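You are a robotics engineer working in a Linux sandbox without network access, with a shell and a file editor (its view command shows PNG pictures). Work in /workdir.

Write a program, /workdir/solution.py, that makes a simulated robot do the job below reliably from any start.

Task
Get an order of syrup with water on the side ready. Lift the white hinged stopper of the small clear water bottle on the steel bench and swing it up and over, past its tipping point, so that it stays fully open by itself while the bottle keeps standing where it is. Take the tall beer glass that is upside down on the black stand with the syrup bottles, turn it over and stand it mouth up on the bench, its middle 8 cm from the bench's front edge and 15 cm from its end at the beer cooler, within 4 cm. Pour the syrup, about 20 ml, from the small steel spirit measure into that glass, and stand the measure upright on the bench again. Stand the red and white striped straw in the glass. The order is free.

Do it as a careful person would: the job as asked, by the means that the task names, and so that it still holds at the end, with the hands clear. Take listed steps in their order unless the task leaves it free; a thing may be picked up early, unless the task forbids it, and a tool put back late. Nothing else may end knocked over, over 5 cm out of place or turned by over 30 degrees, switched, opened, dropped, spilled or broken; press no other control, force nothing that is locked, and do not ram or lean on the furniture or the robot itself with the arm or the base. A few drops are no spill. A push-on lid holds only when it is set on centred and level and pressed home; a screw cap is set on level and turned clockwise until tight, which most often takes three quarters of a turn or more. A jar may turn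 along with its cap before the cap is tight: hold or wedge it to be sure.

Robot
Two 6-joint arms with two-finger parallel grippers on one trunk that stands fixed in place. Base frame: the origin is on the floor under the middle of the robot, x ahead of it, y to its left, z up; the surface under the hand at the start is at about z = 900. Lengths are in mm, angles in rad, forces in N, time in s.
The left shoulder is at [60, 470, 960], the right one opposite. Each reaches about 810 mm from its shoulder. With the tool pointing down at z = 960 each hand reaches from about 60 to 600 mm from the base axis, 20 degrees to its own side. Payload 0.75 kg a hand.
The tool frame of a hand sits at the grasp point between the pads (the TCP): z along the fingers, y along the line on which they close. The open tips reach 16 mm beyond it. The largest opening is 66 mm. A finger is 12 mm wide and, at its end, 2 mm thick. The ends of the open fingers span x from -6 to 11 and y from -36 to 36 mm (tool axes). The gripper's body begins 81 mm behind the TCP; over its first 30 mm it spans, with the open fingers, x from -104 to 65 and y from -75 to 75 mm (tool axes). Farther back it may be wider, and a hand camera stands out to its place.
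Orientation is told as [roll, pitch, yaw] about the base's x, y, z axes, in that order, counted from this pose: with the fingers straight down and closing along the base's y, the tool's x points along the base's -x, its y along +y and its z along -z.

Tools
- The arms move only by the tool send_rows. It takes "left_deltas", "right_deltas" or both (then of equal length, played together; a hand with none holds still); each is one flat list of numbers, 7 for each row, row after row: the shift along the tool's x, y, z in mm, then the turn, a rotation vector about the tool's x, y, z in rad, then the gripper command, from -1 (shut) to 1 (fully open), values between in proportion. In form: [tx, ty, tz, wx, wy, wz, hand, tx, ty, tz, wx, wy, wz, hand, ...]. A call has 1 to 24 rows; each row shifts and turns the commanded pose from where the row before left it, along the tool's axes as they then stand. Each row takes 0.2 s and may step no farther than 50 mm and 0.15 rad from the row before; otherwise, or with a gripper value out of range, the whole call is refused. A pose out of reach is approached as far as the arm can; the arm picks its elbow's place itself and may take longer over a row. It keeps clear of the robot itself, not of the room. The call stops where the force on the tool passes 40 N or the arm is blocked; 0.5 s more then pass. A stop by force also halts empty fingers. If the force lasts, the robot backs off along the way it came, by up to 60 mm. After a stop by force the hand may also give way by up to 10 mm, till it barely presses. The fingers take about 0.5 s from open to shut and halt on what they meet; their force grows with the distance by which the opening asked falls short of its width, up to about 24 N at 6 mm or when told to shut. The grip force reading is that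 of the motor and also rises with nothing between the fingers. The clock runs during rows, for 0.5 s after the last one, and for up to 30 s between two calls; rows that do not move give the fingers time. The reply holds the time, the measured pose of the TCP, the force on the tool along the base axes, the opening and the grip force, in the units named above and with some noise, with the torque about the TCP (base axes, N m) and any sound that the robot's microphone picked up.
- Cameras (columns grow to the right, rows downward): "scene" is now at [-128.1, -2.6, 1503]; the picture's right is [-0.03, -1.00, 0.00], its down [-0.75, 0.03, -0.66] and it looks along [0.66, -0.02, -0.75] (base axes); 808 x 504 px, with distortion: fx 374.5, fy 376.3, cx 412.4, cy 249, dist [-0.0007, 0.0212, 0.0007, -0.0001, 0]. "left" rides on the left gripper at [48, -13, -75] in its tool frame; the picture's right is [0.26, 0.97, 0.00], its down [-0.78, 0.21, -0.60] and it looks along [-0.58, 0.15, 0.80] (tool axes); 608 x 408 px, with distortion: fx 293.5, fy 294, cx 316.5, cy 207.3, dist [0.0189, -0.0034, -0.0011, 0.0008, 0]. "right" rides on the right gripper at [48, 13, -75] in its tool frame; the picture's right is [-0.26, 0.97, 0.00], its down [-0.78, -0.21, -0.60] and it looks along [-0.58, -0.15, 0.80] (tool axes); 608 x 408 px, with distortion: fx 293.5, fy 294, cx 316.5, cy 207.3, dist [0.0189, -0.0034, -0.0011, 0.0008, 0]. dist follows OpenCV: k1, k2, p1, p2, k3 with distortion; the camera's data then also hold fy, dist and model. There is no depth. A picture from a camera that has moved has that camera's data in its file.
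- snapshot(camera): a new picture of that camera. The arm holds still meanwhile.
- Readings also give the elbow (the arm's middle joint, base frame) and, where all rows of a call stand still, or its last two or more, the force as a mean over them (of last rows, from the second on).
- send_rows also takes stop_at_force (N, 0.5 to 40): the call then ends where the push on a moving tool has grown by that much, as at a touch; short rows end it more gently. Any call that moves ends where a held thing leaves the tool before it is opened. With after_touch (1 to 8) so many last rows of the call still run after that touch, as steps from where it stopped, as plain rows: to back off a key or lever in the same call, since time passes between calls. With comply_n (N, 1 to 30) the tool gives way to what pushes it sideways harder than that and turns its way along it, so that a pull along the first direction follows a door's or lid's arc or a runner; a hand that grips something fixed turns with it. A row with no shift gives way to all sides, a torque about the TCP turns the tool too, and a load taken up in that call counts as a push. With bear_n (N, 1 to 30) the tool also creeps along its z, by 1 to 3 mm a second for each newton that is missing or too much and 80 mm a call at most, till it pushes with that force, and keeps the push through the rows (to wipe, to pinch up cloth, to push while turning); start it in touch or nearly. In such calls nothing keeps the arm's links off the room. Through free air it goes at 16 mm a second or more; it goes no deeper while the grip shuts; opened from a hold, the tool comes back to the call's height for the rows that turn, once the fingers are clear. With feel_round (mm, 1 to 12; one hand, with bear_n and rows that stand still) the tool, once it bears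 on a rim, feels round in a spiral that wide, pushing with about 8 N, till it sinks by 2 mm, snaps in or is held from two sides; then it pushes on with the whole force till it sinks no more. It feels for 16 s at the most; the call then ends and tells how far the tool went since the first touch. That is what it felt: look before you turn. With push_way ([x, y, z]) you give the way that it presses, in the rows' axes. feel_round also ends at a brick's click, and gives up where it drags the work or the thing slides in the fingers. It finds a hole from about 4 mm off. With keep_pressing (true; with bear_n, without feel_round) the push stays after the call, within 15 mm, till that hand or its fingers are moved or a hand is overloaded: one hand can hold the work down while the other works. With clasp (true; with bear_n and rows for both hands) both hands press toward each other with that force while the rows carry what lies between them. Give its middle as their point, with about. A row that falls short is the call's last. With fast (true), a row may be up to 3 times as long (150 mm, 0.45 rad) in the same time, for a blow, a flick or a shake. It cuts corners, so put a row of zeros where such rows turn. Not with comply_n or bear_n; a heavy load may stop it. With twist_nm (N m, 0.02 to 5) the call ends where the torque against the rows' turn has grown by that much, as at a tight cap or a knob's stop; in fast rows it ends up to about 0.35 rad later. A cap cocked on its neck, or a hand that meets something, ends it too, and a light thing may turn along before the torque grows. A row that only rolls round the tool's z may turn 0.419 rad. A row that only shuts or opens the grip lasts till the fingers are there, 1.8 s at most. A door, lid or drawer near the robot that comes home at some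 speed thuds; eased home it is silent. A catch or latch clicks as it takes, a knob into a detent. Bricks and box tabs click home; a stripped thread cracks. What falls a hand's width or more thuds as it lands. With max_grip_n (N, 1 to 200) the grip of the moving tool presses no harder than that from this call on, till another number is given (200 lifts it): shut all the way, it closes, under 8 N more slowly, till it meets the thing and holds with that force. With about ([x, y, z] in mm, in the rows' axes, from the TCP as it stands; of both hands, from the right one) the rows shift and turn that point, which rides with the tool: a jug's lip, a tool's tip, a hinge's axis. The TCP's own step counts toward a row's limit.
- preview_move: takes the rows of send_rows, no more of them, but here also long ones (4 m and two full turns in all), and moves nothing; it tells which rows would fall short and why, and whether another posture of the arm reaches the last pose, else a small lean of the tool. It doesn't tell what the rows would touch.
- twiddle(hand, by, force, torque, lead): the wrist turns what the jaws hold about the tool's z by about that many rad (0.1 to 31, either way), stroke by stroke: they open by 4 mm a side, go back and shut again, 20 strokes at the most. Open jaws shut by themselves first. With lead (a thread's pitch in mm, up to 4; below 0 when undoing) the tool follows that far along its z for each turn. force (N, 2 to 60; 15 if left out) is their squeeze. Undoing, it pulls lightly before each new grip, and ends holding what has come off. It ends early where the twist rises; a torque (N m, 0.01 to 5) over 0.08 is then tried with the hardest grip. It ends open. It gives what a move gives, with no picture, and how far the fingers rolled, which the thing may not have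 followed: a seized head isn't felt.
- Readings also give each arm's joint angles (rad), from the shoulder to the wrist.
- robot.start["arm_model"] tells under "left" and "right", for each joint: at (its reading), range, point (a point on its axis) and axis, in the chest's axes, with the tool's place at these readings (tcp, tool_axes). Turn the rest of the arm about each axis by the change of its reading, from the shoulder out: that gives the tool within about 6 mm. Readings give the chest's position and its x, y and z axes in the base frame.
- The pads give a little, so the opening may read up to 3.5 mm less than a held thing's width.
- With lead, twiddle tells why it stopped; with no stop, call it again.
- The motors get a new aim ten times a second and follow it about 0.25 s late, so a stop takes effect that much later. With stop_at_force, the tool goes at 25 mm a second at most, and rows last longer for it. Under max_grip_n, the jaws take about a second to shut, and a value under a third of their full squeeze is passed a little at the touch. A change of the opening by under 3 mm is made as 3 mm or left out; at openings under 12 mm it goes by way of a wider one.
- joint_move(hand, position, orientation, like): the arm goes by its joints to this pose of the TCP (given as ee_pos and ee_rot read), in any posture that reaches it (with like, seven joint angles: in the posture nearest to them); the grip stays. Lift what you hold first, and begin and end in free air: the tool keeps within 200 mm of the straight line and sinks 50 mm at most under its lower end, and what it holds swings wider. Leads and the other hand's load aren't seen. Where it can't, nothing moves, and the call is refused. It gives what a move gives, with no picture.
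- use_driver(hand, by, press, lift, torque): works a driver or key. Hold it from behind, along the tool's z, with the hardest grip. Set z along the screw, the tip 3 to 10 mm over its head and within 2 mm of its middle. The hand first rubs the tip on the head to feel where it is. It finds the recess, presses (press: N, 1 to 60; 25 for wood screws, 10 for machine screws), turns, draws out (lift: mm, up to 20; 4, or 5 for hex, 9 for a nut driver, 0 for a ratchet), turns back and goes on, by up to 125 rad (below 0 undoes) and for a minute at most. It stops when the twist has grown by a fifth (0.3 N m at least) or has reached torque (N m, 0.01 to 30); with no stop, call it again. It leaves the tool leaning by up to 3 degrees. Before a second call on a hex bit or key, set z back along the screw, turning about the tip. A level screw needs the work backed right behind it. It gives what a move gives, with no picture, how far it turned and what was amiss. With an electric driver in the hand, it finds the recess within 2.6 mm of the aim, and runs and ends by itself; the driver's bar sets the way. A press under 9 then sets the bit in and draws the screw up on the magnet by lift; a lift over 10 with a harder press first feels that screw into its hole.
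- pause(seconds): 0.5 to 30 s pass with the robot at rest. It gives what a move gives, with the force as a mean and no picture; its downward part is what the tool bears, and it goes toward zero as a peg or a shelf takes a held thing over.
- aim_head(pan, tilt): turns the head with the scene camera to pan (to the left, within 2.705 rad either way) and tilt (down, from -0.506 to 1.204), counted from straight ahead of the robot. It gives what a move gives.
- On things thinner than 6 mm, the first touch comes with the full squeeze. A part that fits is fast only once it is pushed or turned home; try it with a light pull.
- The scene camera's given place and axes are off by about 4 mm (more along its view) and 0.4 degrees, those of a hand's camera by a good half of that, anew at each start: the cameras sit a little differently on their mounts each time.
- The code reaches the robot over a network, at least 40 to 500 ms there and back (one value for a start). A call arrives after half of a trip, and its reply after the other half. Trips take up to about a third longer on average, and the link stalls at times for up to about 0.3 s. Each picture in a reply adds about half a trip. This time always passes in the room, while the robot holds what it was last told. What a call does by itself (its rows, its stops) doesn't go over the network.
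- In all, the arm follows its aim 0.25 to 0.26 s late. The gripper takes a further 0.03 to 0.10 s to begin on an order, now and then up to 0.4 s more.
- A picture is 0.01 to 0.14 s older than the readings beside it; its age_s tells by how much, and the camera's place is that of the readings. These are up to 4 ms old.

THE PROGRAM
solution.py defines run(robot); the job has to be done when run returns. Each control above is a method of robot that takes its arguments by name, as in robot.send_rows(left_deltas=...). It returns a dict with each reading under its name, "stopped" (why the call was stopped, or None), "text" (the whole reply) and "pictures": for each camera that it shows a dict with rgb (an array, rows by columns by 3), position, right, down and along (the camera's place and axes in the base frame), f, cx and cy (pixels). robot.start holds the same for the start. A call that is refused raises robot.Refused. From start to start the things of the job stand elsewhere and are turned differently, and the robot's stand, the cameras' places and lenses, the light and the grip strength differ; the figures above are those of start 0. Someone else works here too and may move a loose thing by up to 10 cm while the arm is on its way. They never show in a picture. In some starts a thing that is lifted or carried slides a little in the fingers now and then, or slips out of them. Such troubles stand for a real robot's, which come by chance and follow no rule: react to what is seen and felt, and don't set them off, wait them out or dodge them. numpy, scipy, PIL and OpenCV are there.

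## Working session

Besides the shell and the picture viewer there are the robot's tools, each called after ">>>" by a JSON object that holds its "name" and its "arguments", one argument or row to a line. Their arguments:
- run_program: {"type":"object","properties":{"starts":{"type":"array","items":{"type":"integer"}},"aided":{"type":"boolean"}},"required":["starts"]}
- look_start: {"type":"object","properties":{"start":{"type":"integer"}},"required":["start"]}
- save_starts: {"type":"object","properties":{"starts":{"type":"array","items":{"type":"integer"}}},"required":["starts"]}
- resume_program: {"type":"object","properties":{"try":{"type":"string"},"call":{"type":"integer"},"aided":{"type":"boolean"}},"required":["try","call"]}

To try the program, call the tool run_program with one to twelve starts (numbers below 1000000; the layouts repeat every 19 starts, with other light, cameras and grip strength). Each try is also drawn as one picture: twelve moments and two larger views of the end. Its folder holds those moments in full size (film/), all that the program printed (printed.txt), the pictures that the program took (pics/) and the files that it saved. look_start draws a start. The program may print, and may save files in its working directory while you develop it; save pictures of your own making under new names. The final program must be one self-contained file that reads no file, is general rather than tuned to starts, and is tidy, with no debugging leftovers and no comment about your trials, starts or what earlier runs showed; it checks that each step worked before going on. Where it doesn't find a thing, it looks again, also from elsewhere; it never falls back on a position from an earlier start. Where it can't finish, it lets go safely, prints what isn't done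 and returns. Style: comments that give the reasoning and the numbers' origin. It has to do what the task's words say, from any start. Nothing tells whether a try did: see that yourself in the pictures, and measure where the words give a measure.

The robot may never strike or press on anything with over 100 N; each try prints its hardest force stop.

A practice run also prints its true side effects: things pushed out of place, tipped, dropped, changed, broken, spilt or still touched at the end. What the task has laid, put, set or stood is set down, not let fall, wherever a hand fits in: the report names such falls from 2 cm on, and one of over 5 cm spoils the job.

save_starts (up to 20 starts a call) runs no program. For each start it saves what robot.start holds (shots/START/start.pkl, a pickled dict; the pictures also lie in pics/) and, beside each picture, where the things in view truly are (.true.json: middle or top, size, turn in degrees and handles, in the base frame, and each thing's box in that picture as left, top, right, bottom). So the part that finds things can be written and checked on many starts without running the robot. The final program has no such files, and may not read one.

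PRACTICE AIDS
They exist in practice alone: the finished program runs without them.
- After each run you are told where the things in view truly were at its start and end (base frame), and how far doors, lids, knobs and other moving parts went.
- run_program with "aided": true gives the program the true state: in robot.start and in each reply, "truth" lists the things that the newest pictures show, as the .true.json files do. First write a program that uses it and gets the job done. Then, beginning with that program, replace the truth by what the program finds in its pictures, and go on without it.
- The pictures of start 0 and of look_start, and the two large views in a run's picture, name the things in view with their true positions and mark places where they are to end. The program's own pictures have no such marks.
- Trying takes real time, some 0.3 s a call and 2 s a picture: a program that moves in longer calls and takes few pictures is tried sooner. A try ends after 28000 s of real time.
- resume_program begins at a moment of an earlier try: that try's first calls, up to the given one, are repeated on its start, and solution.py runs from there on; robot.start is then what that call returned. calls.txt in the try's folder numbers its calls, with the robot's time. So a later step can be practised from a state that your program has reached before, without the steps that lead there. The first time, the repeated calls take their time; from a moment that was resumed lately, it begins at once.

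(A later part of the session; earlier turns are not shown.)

```bash
cd /workdir/dev/parts; cat a_base.py b_arm.py
```

```text
"""Gets an order of syrup with water on the side ready (lengths in mm, base frame)."""
import copy
import warnings

import cv2
import numpy as np
from scipy.ndimage import maximum_filter, uniform_filter1d
from scipy.optimize import least_squares, minimize
from scipy.spatial.distance import cdist
from scipy.spatial.transform import Rotation

TOP = 900.0                                # height of the bench and of the black stand
EX, EY, UP = np.eye(3)
FINGERS_DOWN = np.diag([-1.0, 1.0, -1.0])  # the tool's axes at roll = pitch = yaw = 0
FULL_GAP = 66.0


class Trouble(Exception):
    """A step can't go on as planned."""


def unit(v):
    return v / np.linalg.norm(v, axis=-1, keepdims=True)


def cross(a, b):
    """Cross products along the last axis; several times faster than numpy's for short lists."""
    return a[..., [1, 2, 0]] * b[..., [2, 0, 1]] - a[..., [2, 0, 1]] * b[..., [1, 2, 0]]


def turn(vector):
    """Rotation matrix of a rotation vector."""
    return cv2.Rodrigues(np.array(vector, float))[0]


def turn_of(matrix):
    return Rotation.from_matrix(matrix).as_rotvec()


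def squared(matrix):
    """The rotation nearest to a matrix of rounded axes."""
    u, _, vt = np.linalg.svd(matrix)
    return u @ vt


def heading(yaw):
    return np.array([np.cos(np.radians(yaw)), np.sin(np.radians(yaw)), 0.0])


def aim(yaw, down, roll=0.0):
    """Tool axes for fingers that point toward yaw and so far down (degrees).

    At roll 0 the jaws close level and the hand's camera is underneath; at 180 it is on top.
    """
    yaw, down, roll = np.radians([yaw, down - 90.0, roll])
    return turn(yaw * UP) @ turn(down * EY) @ FINGERS_DOWN @ turn(roll * UP)


def angle_between(a, b):
    return np.degrees(np.arccos(np.clip(unit(a) @ unit(b), -1.0, 1.0)))


class View:
    """A picture with its camera. The calibration keeps place and axes up to date."""

    def __init__(self, name, picture):
        self.name, self.rgb = name, np.asarray(picture["rgb"])
        self.told_place = np.array(picture["position"], float)
        self.told_axes = squared(np.array([picture[k] for k in ("right", "down", "along")], float).T)
        self.place, self.axes = self.told_place, self.told_axes
        self.focal = np.array([picture["f"], picture.get("fy", picture["f"])], float)
        self.centre = np.array([picture["cx"], picture["cy"]], float)
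        self.dist = np.array(picture.get("dist", np.zeros(5)), float)
        # On a log scale, contrasts don't depend on the brightness of the light.
        self.grey = np.log(cv2.cvtColor(self.rgb, cv2.COLOR_RGB2GRAY).astype(np.float32) + 10)
        self.free = np.ones(self.grey.shape, np.uint8)  # 0 where the robot hides the room
        self.free[:3] = self.free[-3:] = self.free[:, :3] = self.free[:, -3:] = 0
        self.joints, self.fields = None, {}

    def pixels(self, points):
        local = (np.asarray(points, float) - self.place) @ self.axes
        depth = np.maximum(local[..., 2], 1e-3)
        x, y = np.clip(local[..., 0] / depth, -2, 2), np.clip(local[..., 1] / depth, -2, 2)
        k1, k2, p1, p2, k3 = self.dist
        r = x * x + y * y
        gain = 1 + r * (k1 + r * (k2 + r * k3))
        return np.stack([x * gain + 2 * p1 * x * y + p2 * (r + 2 * x * x),
                         y * gain + 2 * p2 * x * y + p1 * (r + 2 * y * y)], -1) * self.focal + self.centre

    def rays(self, pixels):
        plain = (np.asarray(pixels, float) - self.centre) / self.focal
        xy = cv2.undistortPoints(plain.reshape(-1, 1, 2), np.eye(3), self.dist)[:, 0]
        return unit(np.c_[xy, np.ones(len(xy))]) @ self.axes.T

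    def sample(self, image, points):
        """Values of an image of this view at a grid of points in the room."""
        uv = self.pixels(points).astype(np.float32)
        return cv2.remap(image, uv[..., 0], uv[..., 1], cv2.INTER_LINEAR)

    def hide(self, points, margin=4):
        """Marks the outline of a convex part of the robot as hiding the room."""
        points = points[(points - self.place) @ self.axes[:, 2] > 3]
        if len(points) >= 3:
            hull = cv2.convexHull(np.rint(self.pixels(points)).astype(np.int32))
            cv2.fillConvexPoly(self.free, hull, 0)
            cv2.polylines(self.free, [hull], True, 0, 2 * margin + 1)


def at_height(place, rays, z):
    """Where rays from a place meet the level z."""
    return place + rays * ((z - place[2]) / rays[..., 2])[..., None]


def level_grid(x0, x1, y0, y1, step, z=TOP):
    x, y = np.meshgrid(np.arange(x0, x1, step), np.arange(y0, y1, step), indexing="ij")
    return np.stack([x, y, np.full(x.shape, z)], -1)


# --- The arm -------------------------------------------------------------------------------

REAL_JOINTS = [0, 1, 3, 4, 5, 6]  # the third of the seven readings is a dummy
# From commanded against read joint angles: friction makes a joint trail by PLAY on either side
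# of where gravity leaves it (SAG). Each is a fixed part and a part per metre of the hand's lever.
PLAY = np.array([[3.0, 2.0, 8.0, 3.0, 4.0, 4.0], [0, 37, 0, 0, 0, 0]]) / 1000
SAG = np.array([[0.0, -6.0, 6.0, 0.0, 0.0, 0.0], [0, 57, 0, 52, 27, 0]]) / 1000
# The hand's shape in tool axes, from the task's figures and from pictures of one hand taken by
# the other. A finger is a V frame, given as sections (z, x from, x to, inner y, outer y).
FINGER = [(16, -4, 10, 0, 3), (0, -10, 15, 1, 8), (-20, -19, 23, 2, 14),
          (-40, -27, 30, 3, 21), (-60, -30, 31, 3, 24)]
HAND_BLOCKS = [((-31, 31), (-75, 75), (-97, -66)),       # rail
               ((31, 65), (-28, 28), (-92, -64)),        # camera
               ((-110, -62), (-23, 23), (-138, -92)),    # bracket opposite the camera
               ((-62, 26), (-22, 22), (-138, -100))]     # motor


def block_points(block):
    """Points no more than 22 mm apart on the faces of a box."""
    sides = [np.linspace(a, b, int(np.ceil((b - a) / 22)) + 1) for a, b in block]
    points = np.stack(np.meshgrid(*sides), -1).reshape(-1, 3)
    return points[np.isin(points, np.ravel(block)).any(1)]


def finger_points(gap, side):
    return np.array([[x, side * (gap / 2 + y), z] for z, *s in FINGER for x in s[:2] for y in s[2:]], float)


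HAND_POINTS = np.vstack([block_points(block) for block in HAND_BLOCKS])


def levers(tcp, tool, points, axes):
    """The lever in metres about each joint of the hand's weight, which lies 100 behind the TCP."""
    return cross(tcp - 100 * tool[:, 2] - points, axes)[:, 2] / 1000


class Arm:
    """One arm. Its joints and poses are the true ones: the readings, corrected by errors.

    errors holds the six joints' offsets, the foot's shift (x, y, z) and lean (about x, y), and
    how far the second to fifth joint flex for each metre of the hand's lever.
    """

    def __init__(self, robot, side):
        self.robot, self.side = robot, side
        model, chest = robot.start["arm_model"][side], np.array(robot.start["chest position"])
        self.model_at, self.limits, points, axes = (
            np.array(model[key], float)[REAL_JOINTS] for key in ("at", "range", "point", "axis"))
        self.model_points, self.model_axes = points + chest, unit(axes)
        self.model_tcp, self.model_tool = model["tcp"] + chest, squared(np.array(model["tool_axes"]).T)
        view = View(side, robot.start["pictures"][side])
        self.mount_place = self.model_tool.T @ (view.place - self.model_tcp)
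        self.mount_axes = self.model_tool.T @ view.axes
        self.errors = np.zeros(15)
        self.way, self.bias = np.zeros(6), np.zeros((2, 6))  # each joint's last direction; see follow
        self.command, self.grip = self.model_at.copy(), 1.0
        self.load = np.zeros((0, 4))  # balls (centre in tool axes, radius) that fill what is held
        self.read(robot.start)
        self.ideal = copy.copy(self)  # the arm as its controller takes it to be

    def read(self, reply):
        self.reading = np.array(reply[self.side + "_joint angles"], float)[REAL_JOINTS]
        self.gap = reply[self.side + "_finger_gap"]

    @property
    def offset(self):
        return self.errors[:6]

    @property
    def joints(self):
        return self.reading + self.offset

    def chain(self, joints, errors=None):
        """The TCP, the tool's axes, and each joint's point and axis."""
        rotation, shift, points, axes = np.eye(3), np.zeros(3), np.empty((6, 3)), np.empty((6, 3))
        for i, angle in enumerate(joints - self.model_at):
            points[i], axes[i] = rotation @ self.model_points[i] + shift, rotation @ self.model_axes[i]
            rotation = rotation @ turn(self.model_axes[i] * angle)
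            shift = points[i] - rotation @ self.model_points[i]
        errors = self.errors if errors is None else errors
        tcp, tool = rotation @ self.model_tcp + shift, rotation @ self.model_tool
        spins = axes * (np.r_[0, errors[11:], 0] * levers(tcp, tool, points, axes))[:, None]
        spins[0] = errors[9], errors[10], 0
        return tcp + errors[6:9] + cross(spins, tcp - points).sum(0), turn(spins.sum(0)) @ tool, points, axes

    def pose(self, joints=None):
        return self.chain(self.joints if joints is None else joints)[:2]

    def solve(self, place, tool, near):
        """The joints for a pose, in the posture of near; None if it is out of reach."""
        joints = np.array(near, float)
        for _ in range(30):
            tcp, now, points, axes = self.chain(joints)
            error = np.r_[(place - tcp) / 300, turn_of(tool @ now.T)]  # 300 mm count as 1 rad
            if np.abs(error).max() < 1e-4:
                return joints
            jacobian = np.r_[cross(axes, tcp - points).T / 300, axes.T]
            step = jacobian.T @ np.linalg.solve(jacobian @ jacobian.T + 1e-5 * np.eye(6), error)
            joints += step * min(1.0, 0.6 / np.abs(step).max())
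        return None

    def within_limits(self, joints, margin=0.04):
        motor = joints - self.offset
        return bool(np.all((motor > self.limits[:, 0] + margin) & (motor < self.limits[:, 1] - margin)))

    def postures(self, place, tool):
        """The joints for a pose with the elbow up, for either bend of the wrist."""
        wrist = place - 200 * tool[:, 2] - self.model_points[1]  # the wrist is 200 behind the TCP
        if np.linalg.norm(wrist) > 595:  # upper arm 306 and forearm 300, not quite straight
            return []
        waist = np.arctan2(wrist[1], wrist[0]) * self.model_axes[0, 2]
        joints = self.solve(place, tool, [waist, 0.0, 1.6, 0.5, 0.8, 0.0])
        if joints is None or joints[2] < 0.1:
            return []
        both = [(j + np.pi) % (2 * np.pi) - np.pi
                for j in (joints, joints * [1, 1, 1, 1, -1, 1] + [0, 0, 0, np.pi, 0, np.pi])]
        both = [self.solve(place, tool, j) for j in both]
        return [j for j in both if j is not None and self.within_limits(j)]

    def track(self, poses, near):
        """The joints along poses; None where one is out of reach or the wrist would flip."""
        path = []
        for place, tool in poses:
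            joints = self.solve(place, tool, near)
            if joints is None or not self.within_limits(joints) or abs(joints[4]) < 0.12 \
                    or joints[4] * near[4] < 0 or joints[2] < 0.35:
                return None
            path.append(joints)
            near = joints
        return path

    def balls(self, joints, gap, load=None, fingers=True):
        """Points with radii that outline the arm, its hand and its load."""
        tcp, tool, points, _ = self.chain(joints)
        hand = np.vstack([HAND_POINTS] + [finger_points(gap, side) for side in (-1, 1) if fingers])
        local = np.vstack([np.c_[hand, np.zeros(len(hand))], [[0, 0, -150, 36], [0, 0, -190, 40]],
                           self.load if load is None else load])
        shoulder, elbow, wrist = points[1], points[2], points[4]
        share = np.linspace(0, 1, 9)[:, None]
        links = np.vstack([np.c_[wrist + (elbow - wrist) * share, [40] * 4 + [30] * 5],
                           np.c_[elbow + (shoulder - elbow) * share[:6], [38] * 6]])
        return np.vstack([np.c_[tcp + local[:, :3] @ tool.T, local[:, 3]], links])

    def hull(self):
        """A few large balls that cover the arm as it stands."""
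        tcp, tool = self.pose()
        hand = np.array([(0, 0, -15, 30 + self.gap / 4), (0, -45, -78, 46), (0, 45, -78, 46), (45, 0, -78, 34),
                         (-85, 0, -115, 40), (-20, 0, -120, 48)])
        return np.vstack([np.c_[tcp + hand[:, :3] @ tool.T, hand[:, 3]], self.balls(self.joints, 0)[-15:]])

    def _rows(self, commands):
        """Rows that lead the command through these motor angles, cut to the length allowed."""
        rows, (place, tool) = [], self.ideal.pose(self.command)
        for command in commands:
            goal, goal_tool = self.ideal.pose(command)
            spin = turn_of(tool.T @ goal_tool)
            count = int(max(np.linalg.norm(goal - place) / 48, np.linalg.norm(spin) / 0.145)) + 1
            shift = (goal - place) / count
            for _ in range(count):
                rows.append([*(tool.T @ shift), *(spin / count), self.grip])
                tool = tool @ turn(spin / count)
            place, tool, self.command = goal, goal_tool, command
        return np.array(rows)

    def _command_for(self, joints):
        """The motor angles to ask for, so that the arm comes to rest at these joints."""
        factors = np.array([np.ones(6), levers(*self.chain(joints))])
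        sag, play = (SAG * factors).sum(0), (PLAY * np.abs(factors)).sum(0)
        bias = (self.bias[0] * (1 - self.way) + self.bias[1] * (1 + self.way)) / 2
        return joints - self.offset - sag - bias + play * self.way

    def _send(self, rows, **options):
        for first in range(0, len(rows), 24):
            reply = self.robot.send_rows(
                **{self.side + "_deltas": rows[first:first + 24].ravel().tolist()}, **options)
            self.read(reply)
            if reply["stopped"]:
                self.jump(self.joints)
                raise Trouble(f"the {self.side} arm was stopped: {reply['stopped']}")

    def jump(self, joints):
        """A move by the joints. Rows are relative; this also tells where the command now stands."""
        self.way = np.zeros(6)
        command = self._command_for(joints)
        place, tool = self.ideal.pose(command)
        with warnings.catch_warnings():
            warnings.simplefilter("ignore")  # a level hand has no unique angles; any will do
            angles = Rotation.from_matrix(tool @ FINGERS_DOWN).as_euler("xyz")
        reply = self.robot.joint_move(hand=self.side, position=place.tolist(), orientation=angles.tolist(),
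                                      like=np.insert(command, 2, 0.0).tolist())
        self.read(reply)
        self.command = command
        if reply["stopped"] or np.abs(self.joints - joints).max() > 0.5:
            self.command = self._command_for(self.joints)
            raise Trouble(f"the {self.side} arm didn't reach its posture: {reply['stopped']}")

    def follow(self, path, learn=1.0):
        """Plays joint vectors, one a row, with friction and sag fed forward.

        What a joint still lacks at the end is learnt as a bias for its direction, and half of
        it for the other. Nothing must be learnt where the hand may bear on something.
        """
        commands, before, start = [], self.joints, self.reading
        for joints in path:
            self.way = np.clip(self.way + (joints - before) / 0.002, -1, 1)
            commands.append(self._command_for(joints))
            before = joints
        self._send(self._rows(commands))
        lack = np.clip(self.joints - path[-1], -0.03, 0.03)
        lack *= learn * ((np.abs(self.reading - start) > 0.004) | (np.abs(lack) > 0.0025))
        self.bias += lack * (0.75 + 0.25 * np.array([-self.way, self.way]))

    def line(self, place, tool=None, speed=100.0, spin=0.5, learn=1.0):
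        """Goes straight to a pose, easing in and out; speeds are peaks, per second."""
        start = self.pose()
        self.sweep(eased(start, (place, start[1] if tool is None else tool), speed, spin), learn)

    def sweep(self, poses, learn=1.0):
        """Passes through poses that lie 0.2 s apart."""
        path = self.track(poses, self.joints)
        if path is None:
            raise Trouble(f"the {self.side} arm has no way to {np.round(poses[-1][0])}")
        self.follow(path, learn)

    def go(self, place, tool=None, speed=100.0, spin=0.5, within=1.5):
        """A straight move, then small ones until the hand is within so many mm."""
        tool = self.pose()[1] if tool is None else tool
        for _ in range(5):
            self.line(place, tool, speed, spin)
            tcp, now = self.pose()
            if np.linalg.norm(tcp - place) < within and np.linalg.norm(turn_of(now.T @ tool)) < 0.01 * within:
                return
            speed, spin = min(speed, 30.0), min(spin, 0.2)

    def touch_down(self, place, tool, beyond):
        """Lowers the hand to where it should bear on the bench, and on until it stays behind."""
        self.go(place + 14 * UP, tool, 50)
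        self.line(place + 7 * UP, tool, 20)  # learns how the joints trail on the way down
        for depth in np.arange(4.0, beyond + 4, 4):
            self.line(place - depth * UP, tool, 15, learn=0)
            lag = self.pose()[0][2] - place[2] + depth
            print('   touch', depth, round(lag, 2), self.pose()[0] - place, self.robot.last[self.side + '_force'])
            if lag > 3.5:  # in free air it is under 2
                self.line(place + (lag - depth - 1) * UP, tool, 15, learn=0)
                return True
        return False

    def swing(self, goal):
        """Goes straight in joint space."""
        start = self.joints
        count = int(np.max(np.abs(goal - start) / [0.07, 0.07, 0.09, 0.12, 0.1, 0.14]) * 1.5) + 2
        path = [start + (goal - start) * share for share in ease(count)]
        if min(abs(joints[4]) for joints in [start] + path) > 0.25:
            return self.follow(path, 0.4)  # at speed, much of what is lacking is chance
        # With the wrist nearly straight, tool poses don't tell the posture: go by the joints,
        # in short legs so that the way stays the one that was checked.
        legs = int(np.max(np.abs(goal - start) / [0.6, 0.6, 0.6, 1.3, 0.9, 1.8])) + 1
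        for leg in range(1, legs + 1):
            joints = start + (goal - start) * leg / legs
            if abs(joints[4]) < 0.12:
                joints[4] = np.copysign(0.12, goal[4])
            self.jump(joints)

    def set_gap(self, gap, force=200.0, wait=1):
        """Opens or shuts the fingers; returns the opening that they came to."""
        self.grip = float(np.clip(2 * gap / FULL_GAP - 1, -1, 1))
        self._send(np.array([[0.0] * 6 + [self.grip]] * wait), max_grip_n=force)
        return self.gap

    def rest(self, seconds=0.5):
        self.read(self.robot.pause(seconds=seconds))


def ease(count):
    share = np.arange(1, count + 1) / count
    return share * share * (3 - 2 * share)


def between(start, goal, shares):
    spin = turn_of(goal[1] @ start[1].T)
    return [(start[0] + (goal[0] - start[0]) * share, turn(spin * share) @ start[1]) for share in shares]


def eased(start, goal, speed, spin):
    """Poses 0.2 s apart from start to goal. The easing peaks at 1.5 times the mean speed."""
    seconds = 1.5 * max(np.linalg.norm(goal[0] - start[0]) / speed,
                        np.linalg.norm(turn_of(goal[1] @ start[1].T)) / spin)
    return between(start, goal, ease(max(2, int(np.ceil(seconds / 0.2)))))
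```

```bash
cd /workdir/dev/parts; cat c_calib.py d_find.py d_round.py
```

```text
# --- Calibration ---------------------------------------------------------------------------

CELL = 1.5  # mm a pixel in the views of the bench from above


def scratches(view, grid, reach, corner):
    """The fine texture of the bench as seen from above, and where it can be seen."""
    seen = (view.sample(view.free, grid) > 0) & (np.linalg.norm(grid - view.place, axis=-1) < reach)
    seen &= (grid[..., 0] > corner[0] + 6) & (grid[..., 1] < corner[1] - 2)  # the gleam of the edges wanders
    seen = cv2.erode(seen.astype(np.uint8), np.ones((7, 7), np.uint8))
    grey = view.sample(view.grey, grid)
    # Scratches are 2 mm wide and 2 % brighter than the steel; stronger edges mustn't outweigh them.
    fine = cv2.GaussianBlur(grey, (0, 0), 1.0) - cv2.GaussianBlur(grey, (0, 0), 3.5)
    return np.tanh(fine / 0.02) * seen, seen


class Calibration:
    """Finds the joints' offsets and the cameras' mounts by matching the bench's scratches.

    The readings are off by degrees, but by constant joint offsets. A scratch that the scene
    camera and a hand's camera both see must lie at one place on the bench, and a few pictures
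    from unlike postures then fix all offsets and mounts to about a millimetre.
    """

    # Expected size of each unknown, from the task's figures: the scene camera's shift and turn,
    # then for each arm its errors and its camera's shift and turn.
    ARM_SPREAD = np.r_[[0.012] * 3, [0.06] * 3, [1.5] * 3, [0.006] * 2, [0.012, 0.02, 0.06, 0.06]]
    SPREAD = np.r_[4, 4, 10, [0.007] * 3, np.tile(np.r_[ARM_SPREAD, 2, 2, 5, [0.004] * 3], 2)]

    def __init__(self, arms, scene, corner):
        self.arms, self.scene, self.corner = arms, scene, corner
        self.values, self.matches = np.zeros(len(self.SPREAD)), []

    def share(self, name, values):
        return values[6:27] if name == "left" else values[27:]

    def camera(self, view, values):
        if view.name == "scene":
            return view.told_place + view.told_axes @ values[:3], view.told_axes @ turn(values[3:6])
        arm, own = self.arms[view.name], self.share(view.name, values)
        tcp, tool = arm.chain(view.joints + own[:6], own[:15])[:2]
        return tcp + tool @ (arm.mount_place + arm.mount_axes @ own[15:18]), tool @ arm.mount_axes @ turn(own[18:])

    def correct(self, view):
        view.place, view.axes = self.camera(view, self.values)
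        return view

    def _compare(self, view, grid, reference, search, half=16):
        """For patches of 5 cm, their likeness to the scene picture at each shift."""
        # Beyond three camera heights the bench is seen at too flat an angle.
        texture, seen = scratches(view, grid, 3.2 * (view.place[2] - TOP), self.corner)
        points, likeness, edge = [], [], half + search
        for i in range(edge, grid.shape[0] - edge, half):
            for j in range(edge, grid.shape[1] - edge, half):
                if reference[i, j] != 0 and seen[i - half:i + half + 1, j - half:j + half + 1].mean() > 0.75:
                    points.append(grid[i, j])
                    likeness.append(cv2.matchTemplate(
                        reference[i - edge:i + edge + 1, j - edge:j + edge + 1],
                        texture[i - half:i + half + 1, j - half:j + half + 1], cv2.TM_CCOEFF_NORMED))
        return np.array(points), np.array(likeness)

    def _coarse_turn(self, view, grid, reference, search=40):
        """The turn of the camera, up to 8 degrees about each axis, that most patches agree on."""
        points, likeness = self._compare(view, grid, reference, search)
        if len(points) < 12:
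            return None
        likeness = np.maximum(maximum_filter(likeness, (1, 5, 5)), 0) ** 2
        pick = np.linspace(0, len(points) - 1, min(len(points), 120)).astype(int)
        steps = np.radians(np.arange(-8.4, 8.5, 0.7))
        turns = np.stack(np.meshgrid(steps, steps, steps), -1).reshape(-1, 3)
        rays = np.einsum("tij,pj->tpi", Rotation.from_rotvec(turns).as_matrix(), points[pick] - view.place)
        cells = np.rint((at_height(view.place, rays, TOP) - points[pick])[..., :2] / CELL).astype(int) + search
        inside = ((cells >= 0) & (cells <= 2 * search)).all(-1)
        cells = np.clip(cells, 0, 2 * search)
        return turns[np.argmax((likeness[pick, cells[..., 0], cells[..., 1]] * inside).sum(1))]

    def _peaks(self, view, grid, reference, search):
        """Rays of the view, the scene picture's points that they match, and each match's weights."""
        rays, targets, weights = [], [], []
        for point, likeness in zip(*self._compare(view, grid, reference, search)):
            i, j = np.unravel_index(likeness.argmax(), likeness.shape)
            if likeness[i, j] < 0.4 or min(i, j) == 0 or max(i, j) == 2 * search:
                continue
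            m = likeness[i - 1:i + 2, j - 1:j + 2]
            mixed = (m[0, 2] + m[2, 0] - m[0, 0] - m[2, 2]) / 4
            bend = np.array([[2 * m[1, 1] - m[0, 1] - m[2, 1], mixed], [mixed, 2 * m[1, 1] - m[1, 0] - m[1, 2]]])
            sharpness, directions = np.linalg.eigh(bend)  # a lone scratch tells nothing along itself
            if sharpness[0] > 0.005:
                fine = np.clip(np.linalg.solve(bend, [m[2, 1] - m[0, 1], m[1, 2] - m[1, 0]]) / 2, -1, 1)
                rays.append(view.axes.T @ (point - view.place))
                targets.append(point + np.r_[(np.array([i, j]) - search + fine) * CELL, 0])
                weights.append((directions * np.sqrt(sharpness / 0.15)).T * m[1, 1])
        return np.array(rays), np.array(targets), np.array(weights)

    @staticmethod
    def _misses(place, axes, rays, targets, weights):
        return np.einsum("pij,pj->pi", weights, (at_height(place, rays @ axes.T, TOP) - targets)[:, :2])

    def add(self, view):
        """Takes a hand's picture into the calibration, if it shows enough of the bench."""
        x, y = self.corner[:2]
        grid = level_grid(x - 80, x + 560, y - 1150, y + 80, CELL)
        reference = scratches(self.scene, grid, 1300, self.corner)[0]
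        trial = copy.copy(self.correct(view))
        if self.count(view.name) < 3:
            coarse = self._coarse_turn(trial, grid, reference)
            if coarse is None:
                return False
            trial.axes = turn(coarse) @ trial.axes
        for search in (8, 4, 3):
            rays, targets, weights = self._peaks(trial, grid, reference, search)
            if len(rays) < 12:
                return False
            fit = least_squares(  # matches are good to 0.4 mm; the camera's place is known to 15
                lambda v: np.r_[self._misses(trial.place + v[3:], turn(v[:3]) @ trial.axes, rays, targets,
                                             weights).ravel() / 0.4, (trial.place + v[3:] - view.place) / 15],
                np.zeros(6), loss="cauchy", x_scale=[0.01] * 3 + [3.0] * 3)
            trial.place, trial.axes = trial.place + fit.x[3:], turn(fit.x[:3]) @ trial.axes
        good = np.linalg.norm(self._misses(trial.place, trial.axes, rays, targets, weights), axis=1) < 0.8
        if good.sum() < max(12, 0.5 * len(good)):
            return False
        scene_rays = (targets[good] - self.scene.place) @ self.scene.axes
        self.matches.append((view, rays[good], scene_rays, weights[good]))
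        self._adjust()
        return True

    def count(self, name):
        return sum(view.name == name for view, *_ in self.matches)

    def _adjust(self):
        def residuals(values):
            place, axes = self.camera(self.scene, values)
            parts = [values / self.SPREAD]
            for view, rays, scene_rays, weights in self.matches:
                targets = at_height(place, scene_rays @ axes.T, TOP)
                misses = self._misses(*self.camera(view, values), rays, targets, weights).ravel()
                # A picture's matches share their errors, so it counts as 20 of them at most.
                # The soft limit at 1 mm keeps a falsely matched picture from winning.
                parts.append(misses / (1 + misses ** 2) ** 0.25 / 0.4 / np.sqrt(max(1, len(rays) / 20)))
            return np.concatenate(parts)

        self.values = least_squares(residuals, self.values, x_scale=self.SPREAD, max_nfev=15, ftol=1e-4).x
        self.correct(self.scene)
        for name, arm in self.arms.items():
            arm.errors = self.share(name, self.values)[:15].copy()


# --- Finding things ------------------------------------------------------------------------

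def strong_peaks(values):
    return np.flatnonzero((values >= 0.4 * values.max()) & (values == maximum_filter(values, 15)))


def find_corner(scene):
    """The bench's front corner at the cooler, from its two edges as seen from above."""
    grid = level_grid(120, 800, -500, 560, 1.0)
    xs, ys = grid[:, 0, 0], grid[0, :, 1]
    grey = cv2.GaussianBlur(scene.sample(scene.grey, grid), (0, 0), 1.5)
    # Coming from the right, the end is the first long step from light steel to dark. Medians
    # along an edge ignore whatever stands on it or crosses it.
    step = np.median(-np.gradient(grey, axis=1)[(xs > 380) & (xs < 650)], axis=0) * (ys > 50)
    end = strong_peaks(step)[0]
    # The front edge gleams. The drawers' edges below it run the same way, but seem nearer.
    profile = np.median(grey[:, max(0, end - 420):end - 10], axis=1)
    ridge = (2 * profile - np.roll(profile, 6) - np.roll(profile, -6)) * ((xs > 130) & (xs < 520))
    front = strong_peaks(ridge)[-1]
    if step[end] < 0.02 or ridge[front] < 0.06:
        return None
    return np.array([xs[front], ys[end], TOP])


def edge_field(view, blur):
    """For each pixel, cosine and sine of twice its edge's direction, times the edge's clarity.

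    Glass and steel look lighter or darker than what is behind them, so only the direction counts.
    """
    if blur not in view.fields:
        gy, gx = np.gradient(cv2.GaussianBlur(view.grey, (0, 0), 0.8))
        power = gx * gx + gy * gy
        # The median is the picture's grain; an edge of a few times that counts nearly in full.
        power += 4 * np.median(power[view.free > 0]) + 1e-5
        field = cv2.GaussianBlur(np.dstack([gx * gx - gy * gy, 2 * gx * gy]) / power[..., None], (0, 0), blur)
        view.fields[blur] = np.dstack([field * view.free[..., None], view.free]).astype(np.float32)
    return view.fields[blur]


def edge_support(view, points, tangents, blur):
    """How well edges run along the tangents at these points (-1 to 1), and whether they are in view."""
    uv = view.pixels(points)
    du, dv = np.moveaxis(view.pixels(points + tangents) - uv, -1, 0)
    uv = uv.astype(np.float32)
    cosine, sine, seen = np.moveaxis(cv2.remap(edge_field(view, blur), uv[..., 0], uv[..., 1], cv2.INTER_LINEAR), -1, 0)
    return (cosine * (dv * dv - du * du) - sine * 2 * du * dv) / (du * du + dv * dv + 1e-9), seen


def best_place(score, places):
    """Of places 3 mm apart on a level, the best by score(places, rough), refined to 0.4 mm."""
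    rough, found = score(places, True), []
    for _ in range(4):
        best = places[rough.argmax()]
        rough[np.linalg.norm(places - best, axis=1) < 9] = -1
        for cell in (1.5, 0.4):
            near = best + level_grid(-3 * cell, 3.1 * cell, -3 * cell, 3.1 * cell, cell, 0.0).reshape(-1, 3)
            fine = score(near, False)
            best = near[fine.argmax()]
        found.append((best, fine.max()))
    return max(found, key=lambda pair: pair[1])


class Round:
    """A round thing: its profile as (height, radius), and the heights of the rings that show."""

    def __init__(self, profile, rings, clear=False):
        self.heights, self.radii = np.array(profile, float).T
        self.rings, self.clear, self.height = rings, clear, self.heights[-1]

    def radius(self, height):
        return np.interp(height, self.heights, self.radii)

    def outline(self, feet, axis, eye, step):
        """Points and tangents of the outline for each of the feet, and which of them can be seen."""
        sight = eye - feet
        rise = sight @ axis
        toward = sight - rise[:, None] * axis
        distance = np.linalg.norm(toward, axis=1)[:, None]
        toward = toward / distance
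        aside = cross(axis, toward)

        def outward(angles):
            return np.cos(angles)[..., None] * toward[:, None] + np.sin(angles)[..., None] * aside[:, None]

        h = np.arange(self.heights[0] + step / 2, self.height, step)
        r, slope = self.radius(h), (self.radius(h + 1) - self.radius(h - 1)) / 2
        cosine = (r + slope * (rise[:, None] - h)) / distance  # where the line of sight grazes the wall
        parts = []
        for side in (-1, 1):
            out = outward(side * np.arccos(np.clip(cosine, -1, 1)))
            parts.append((h[:, None] * axis + r[:, None] * out, axis + slope[:, None] * out, np.abs(cosine) < 0.9))
        for ring in self.rings:
            angles = np.linspace(-np.pi, np.pi, int(5 * self.radius(ring) / step), endpoint=False) + 0 * distance
            out = outward(angles)
            whole = self.clear or ring == self.height
            parts.append((ring * axis + self.radius(ring) * out, cross(axis, out), whole | (np.abs(angles) < 1.7)))
        points, tangents, shown = (np.concatenate(part, 1) for part in zip(*parts))
        return feet[:, None] + points, tangents, shown

    def scores(self, views, feet, axis, blur, step):
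        """The mean edge support of the outline over the views, for each of the feet."""
        total, count = np.zeros(len(feet)), np.zeros(len(feet))
        for view in views:
            for first in range(0, len(feet), 4000):
                some = slice(first, first + 4000)
                points, tangents, shown = self.outline(feet[some], axis, view.place, step)
                support, seen = edge_support(view, points, tangents, blur)
                total[some] += (support * shown).sum(1) / shown.sum(1)
                count[some] += (seen * shown).sum(1) / shown.sum(1)
        return total / np.maximum(count, 0.6 * min(len(views), 4))  # a glimpse of a part isn't a sighting

    def find(self, views, feet, axis=UP):
        return best_place(lambda some, rough: self.scores(views, some, axis, *((1.2, 7.0) if rough else (0.7, 3.0))), feet)


# Profiles measured in close pictures.
GLASS = Round([(0, 24.5), (15, 23.5), (35, 23), (55, 23.3), (73, 25), (88, 27), (105, 28.8), (120, 29.5),
               (140, 29), (158, 27.5)], rings=(0, 158), clear=True)
MEASURE = Round([(0, 19.5), (38, 9.5), (88, 21)], rings=(0, 88))
```

```bash
cd /workdir/dev/parts; cat d_stopper.py d_straw.py e_room.py e_room_eyes.py
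```

```text
# The swing stopper, measured in close pictures: the hinge's height over the bench, and the
# distances from the hinge of the dome's centre and of the red seal.
HINGE_HEIGHT, DOME, SEAL, DOME_RADIUS = 209.0, 42.0, 39.3, 13.0
# One half of the shut stopper's wire, from the hinge: toward where it swings, aside, and up.
WIRE = np.array([(0, 20, 33), (0, 22, 0), (14, 18, -14), (30, 0, -24)], float)


def dome_scores(views, hinges, axes):
    """How well a white dome on a red seal shows in the direction of axes from the hinges."""
    angles = np.radians(np.arange(-90, 91, 15))[:, None]
    total = count = 0
    for view in views:
        centres = (hinges + DOME * axes)[:, None]
        sight = unit(centres - view.place)
        aside = unit(cross(sight, axes[:, None]))
        out = np.cos(angles) * cross(aside, sight) + np.sin(angles) * aside
        edge, seen = edge_support(view, centres + DOME_RADIUS * out, cross(sight, out), 0.7)
        lighter = view.sample(view.grey, centres + 10.5 * out) - view.sample(view.grey, centres + 15.5 * out)
        near_side = np.cos(angles) * cross(aside, axes[:, None]) + np.sin(angles) * aside
        red = view.sample(redness(view), (hinges + SEAL * axes)[:, None] + 13.7 * near_side)
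        total += ((edge + np.tanh(lighter / 0.3) + 2 * np.tanh(red / 0.25)) * seen).mean(1) / 4
        count += seen.mean(1)
    return total / np.maximum(count, 0.6 * min(len(views), 4))


def find_hinge(views, corner):
    """The hinge of the shut stopper, and the match's score."""
    places = level_grid(corner[0] + 20, corner[0] + 380, corner[1] - 750, corner[1] - 20, 3.0, TOP + HINGE_HEIGHT)
    return best_place(lambda hinges, _: dome_scores(views, hinges, UP + 0 * hinges), places.reshape(-1, 3))


def find_swing(views, hinge):
    """The level direction in which the stopper swings: its wire's lever points that way."""
    shares = np.linspace(0.1, 0.9, 9)[:, None, None]
    points = (WIRE[:-1] + shares * np.diff(WIRE, axis=0)).reshape(-1, 3)
    tangents = np.tile(unit(np.diff(WIRE, axis=0)), (9, 1))
    yaws, scores = np.arange(0, 360, 2.0), 0
    for side in (-1, 1):
        frames = np.array([[heading(yaw), side * heading(yaw + 90), UP] for yaw in yaws])
        for view in views:
            scores += edge_support(view, hinge + points @ frames, tangents @ frames, 1.0)[0].mean(1)
    return heading(yaws[uniform_filter1d(scores, 5, mode="wrap").argmax()])


def swung(swing, angle):
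    """The turn of the stopper at an opening angle in degrees."""
    return turn(cross(UP, swing) * np.radians(angle))


def find_opening(views, hinge, swing):
    """The stopper's opening angle, and the match's score."""
    angles = np.arange(-10, 140, 1.0)
    axes = np.array([swung(swing, angle) @ UP for angle in angles])
    scores = np.max([dome_scores(views, hinge + shift * cross(UP, swing) + 0 * axes, axes) for shift in (-2, 0, 2)], 0)
    return angles[scores.argmax()], scores.max()


STRAW_LENGTH, STRAW_RADIUS = 197.0, 3.0


def redness(view):
    """Red and blue beyond green, as a share of the picture's brightness. Warm light doesn't count."""
    if "red" not in view.fields:
        rgb, free = cv2.GaussianBlur(view.rgb.astype(np.float32) + 1, (0, 0), 0.6), view.free > 0
        rgb /= np.median(rgb[free] / rgb[free][:, 1:2], axis=0)  # the colour cast
        view.fields["red"] = rgb @ np.float32([1, -2, 1]) / np.percentile(rgb[free][:, 1], 70).astype(np.float32)
    return view.fields["red"]


def pinkness(ridge, red):
    """From 0 to 1. The stripes blur to a ridge of 0.1 to 0.3; what is plain red has 0.8 and more."""
    return np.clip(np.tanh(ridge / 0.1), 0, 1) * np.clip(4 - 5 * red, 0, 1)


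def straw_scores(views, middles, ways):
    """How much of each of these straight straws shows as a thin pink line (0 to 1)."""
    points = middles[:, None] + np.arange(-97.5, 98, 3)[:, None] * ways[:, None]
    total = count = 0
    for view in views:
        aside = unit(cross(middles - view.place, ways))[:, None]
        # Three steps along are one stripe; three steps across are the straw's width.
        red = [uniform_filter1d(view.sample(redness(view), points + k * aside), 3) for k in (-8, -2, 0, 2, 8)]
        seen, middle = view.sample(view.free, points), sum(red[1:4]) / 3
        total += (pinkness(middle - np.maximum(red[0], red[4]), middle) * seen).mean(1)
        count += 0.3 + 0.7 * seen.mean(1)  # what is hidden counts a little against a guess
    return total / count


def fit_straw(views, place, starts, steps):
    """Refines the best of the starts; place turns a list of such values into middles and ways."""
    starts = np.array(starts, float)
    first = starts[straw_scores(views, *place(starts)).argmax()]
    fit = minimize(lambda values: -straw_scores(views, *place(values[None]))[0], first, method="Nelder-Mead",
                   options={"initial_simplex": np.vstack([first, first + np.diag(steps)]), "xatol": 0.05})
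    middles, ways = place(fit.x[None])
    return middles[0], ways[0], -fit.fun


def find_lying_straw(views, corner):
    """The middle and direction of the straw on the bench (it may overhang), and the match's score."""
    grid = level_grid(corner[0] - 100, corner[0] + 390, corner[1] - 900, corner[1] + 40, 2.0, TOP + STRAW_RADIUS)
    pink = 0
    for view in views:
        red = cv2.GaussianBlur(view.sample(redness(view), grid), (0, 0), 1.0)
        pink += pinkness(red - cv2.morphologyEx(red, cv2.MORPH_OPEN, np.ones((9, 9))), red) * view.sample(view.free, grid)
    starts = []
    for yaw in np.arange(0, 180, 1.5):
        reach = np.rint(49 * heading(yaw)[1::-1]).astype(int)
        line = cv2.line(np.zeros((99, 99), np.float32), (49 - reach).tolist(), (49 + reach).tolist(), 1.0)
        match = cv2.filter2D(pink, -1, line, borderType=cv2.BORDER_CONSTANT)[50:-50, 50:-50]
        starts.append([*grid[50:-50, 50:-50][np.unravel_index(match.argmax(), match.shape)][:2], yaw])

    def place(values):
        middles = np.clip(values[:, :2], [corner[0], -np.inf], [np.inf, corner[1]])  # or it would have fallen
        return np.c_[middles, np.full(len(values), TOP + STRAW_RADIUS)], np.array([heading(y) for y in values[:, 2]])

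    return fit_straw(views, place, starts, [3, 3, 1])


# --- Keeping clear -------------------------------------------------------------------------

# Space that the arms stay out of, measured in pictures from the bench's front corner at the
# cooler: boxes as (x range, y range, z range), and round things as (x, y, radius, height).
BOXES = {
    "bench": ((0, 720), (-1500, 0), (-900, 0)),
    "stand": ((228, 720), (82, 580), (-900, 0)),
    "hoses": ((-60, 230), (130, 580), (-900, -36)),
    "cooler": ((253, 720), (204, 580), (0, 900)),
    "drip tray": ((82, 255), (220, 490), (20, 78)),
    "taps": ((110, 255), (255, 480), (300, 600)),
    "syrup bottles": ((360, 720), (100, 185), (0, 322)),
    "card reader": ((280, 480), (-150, -55), (0, 62)),
    "back row": ((400, 720), (-1500, -60), (0, 260)),
    "utensils": ((255, 400), (-1500, -480), (0, 35)),
}
POSTS = {
    "syrup bottle": (356, 141, 39, 322),
    "tumbler on the tray": (136, 311, 45, 175),
    "first tumbler": (330, -220, 43, 100),
    "second tumbler": (330, -320, 43, 100),
    "third tumbler": (330, -420, 43, 100),
}
TRUNK = ((-400, 170), (-700, 700), (0, 840))  # the robot's platform, in the base frame


class Room:
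    """Boxes and upright cylinders that the arms keep clear of, as they do of each other."""

    def __init__(self, corner, arms):
        self.arms, self.posts = arms, {}
        self.boxes = {name: np.array(box, float) + corner[:, None] for name, box in BOXES.items()}
        self.boxes["trunk"] = np.array(TRUNK, float)
        for name, (x, y, radius, height) in POSTS.items():
            self.put(name, corner + [x, y, 0], radius, height)

    def put(self, name, place, radius, top, bottom=0.0):
        self.posts[name] = place[:2], radius, TOP + bottom, TOP + top

    def gaps(self, arm, balls, skip=()):
        """Each obstacle's distance from the nearest of an arm's balls."""
        centres, radii, gaps = balls[:, :3], balls[:, 3], {}
        for name, box in self.boxes.items():
            if name not in skip:
                gaps[name] = outside(np.maximum(box[:, 0] - centres, centres - box[:, 1]), radii)
        for name, (place, radius, bottom, top) in self.posts.items():
            if name not in skip:
                across = np.linalg.norm(centres[:, :2] - place, axis=1) - radius
                gaps[name] = outside(np.c_[across, np.maximum(bottom - centres[:, 2], centres[:, 2] - top)], radii)
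        for other in self.arms.values():
            if other is not arm and "other arm" not in skip:
                hull = other.hull()
                gaps["other arm"] = float(np.min(cdist(centres, hull[:, :3]) - hull[:, 3] - radii[:, None]))
        return gaps

    def clearance(self, arm, path, gap, skip=(), **options):
        return min(self.gaps(arm, np.vstack([arm.balls(joints, gap, **options) for joints in path]), skip).values())

    def _is_free(self, arm, start, goal, need):
        count = int(np.max(np.abs(goal - start) / [0.04, 0.04, 0.05, 0.1, 0.08, 0.15])) + 2
        path = start + (goal - start) * np.linspace(0, 1, count)[:, None]
        return all(self.clearance(arm, path[first::4], arm.gap) >= need for first in range(min(4, count)))

    def travel(self, arm, goal):
        """Takes the arm to these joints, by way of one or two other postures if it has to."""
        start, dice = arm.joints, np.random.default_rng(0)
        # 30 mm covers the arm's trailing at speed, where the ends of the way leave that much.
        need = min(30.0, 0.85 * self.clearance(arm, [start, goal], arm.gap) - 1)
        ways = [[goal]]
        for spread in np.linspace(0.1, 1.0, 500):
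            detour = np.array([0, -0.5, -0.3, 0, 0, 0]) * spread  # back and up is where the room is free
            shares = [[0.5], [0.0], [1.0], [0.0, 1.0], [0.2, 0.8]][dice.integers(5)]
            ways.append([start + (goal - start) * share + detour
                         + spread * dice.normal(0, [0.3, 0.3, 0.4, 0.5, 0.5, 0.4]) for share in shares] + [goal])
        for way in ways:
            if all(arm.within_limits(joints, 0.02) and abs(joints[0]) < 2 for joints in way) and all(
                    self._is_free(arm, a, b, need) for a, b in zip([start] + way, way)):
                print('   travel', arm.side, len(way), 'need %.0f' % need)
                for joints in way:
                    arm.swing(joints)
                return
        raise Trouble(f"the {arm.side} arm has no clear way")

    def rate(self, arm, poses, gap, skip=(), near=None, **options):
        """How well the arm passes straight through poses, and its joints on the way.

        The merit is the clearance in mm, up to 30, less something for a nearly straight wrist.
        Without near, both bends of the wrist are tried.
        """
        dense = poses[:1]
        for start, goal in zip(poses, poses[1:]):
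            count = int(max(np.linalg.norm(goal[0] - start[0]) / 20, np.linalg.norm(turn_of(goal[1] @ start[1].T)) / 0.2))
            dense += between(start, goal, np.linspace(0, 1, count + 2)[1:])
        best = -np.inf, None
        for first in arm.postures(*poses[0]) if near is None else [near]:
            path = arm.track(dense, first)
            if path:
                bends = np.array(path)[:, 4]
                merit = min(30.0, self.clearance(arm, path, gap, skip, **options))
                merit -= 40 * max(0.0, 0.4 - np.abs(bends).min()) + 2 * (bends[0] < 0)
                best = max(best, (merit, path), key=lambda pair: pair[0])
        return best


def outside(excess, radii):
    """The least signed distance of balls from a shape, given their excess along its axes."""
    return float(np.min(np.linalg.norm(np.maximum(excess, 0), axis=1) + np.minimum(excess.max(1), 0) - radii))


class Eyes:
    """Takes pictures, places their cameras and marks what the robot itself hides in them."""

    def __init__(self, robot, arms):
        self.robot, self.arms, self.calibration = robot, arms, None

    def take(self, name):
        view = View(name, self.robot.snapshot(camera=name)["pictures"][name])
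        if name != "scene":
            # The arm may have crept since its last reading; the picture's own data are newer.
            arm, tool = self.arms[name], view.told_axes @ self.arms[name].mount_axes.T
            view.joints = arm.ideal.solve(view.told_place - tool @ arm.mount_place, tool, arm.reading)
            if view.joints is not None:
                arm.reading = view.joints
            view.joints = arm.reading
        if self.calibration:
            self.calibration.correct(view)
        for arm in self.arms.values():
            tcp, tool, joints, _ = arm.chain(arm.joints)
            for side in (-1, 1):
                view.hide(tcp + finger_points(arm.gap, side) @ tool.T)
            if arm.side != name:
                view.hide(tcp + HAND_POINTS @ tool.T, 10)
                cube = block_points([(-50, 50)] * 3)  # the links are up to 100 thick
                for a, b in zip([joints[1], joints[2], joints[4]], [joints[2], joints[4], tcp - 130 * tool[:, 2]]):
                    view.hide(np.vstack([a + cube, b + cube]))
        return view
```

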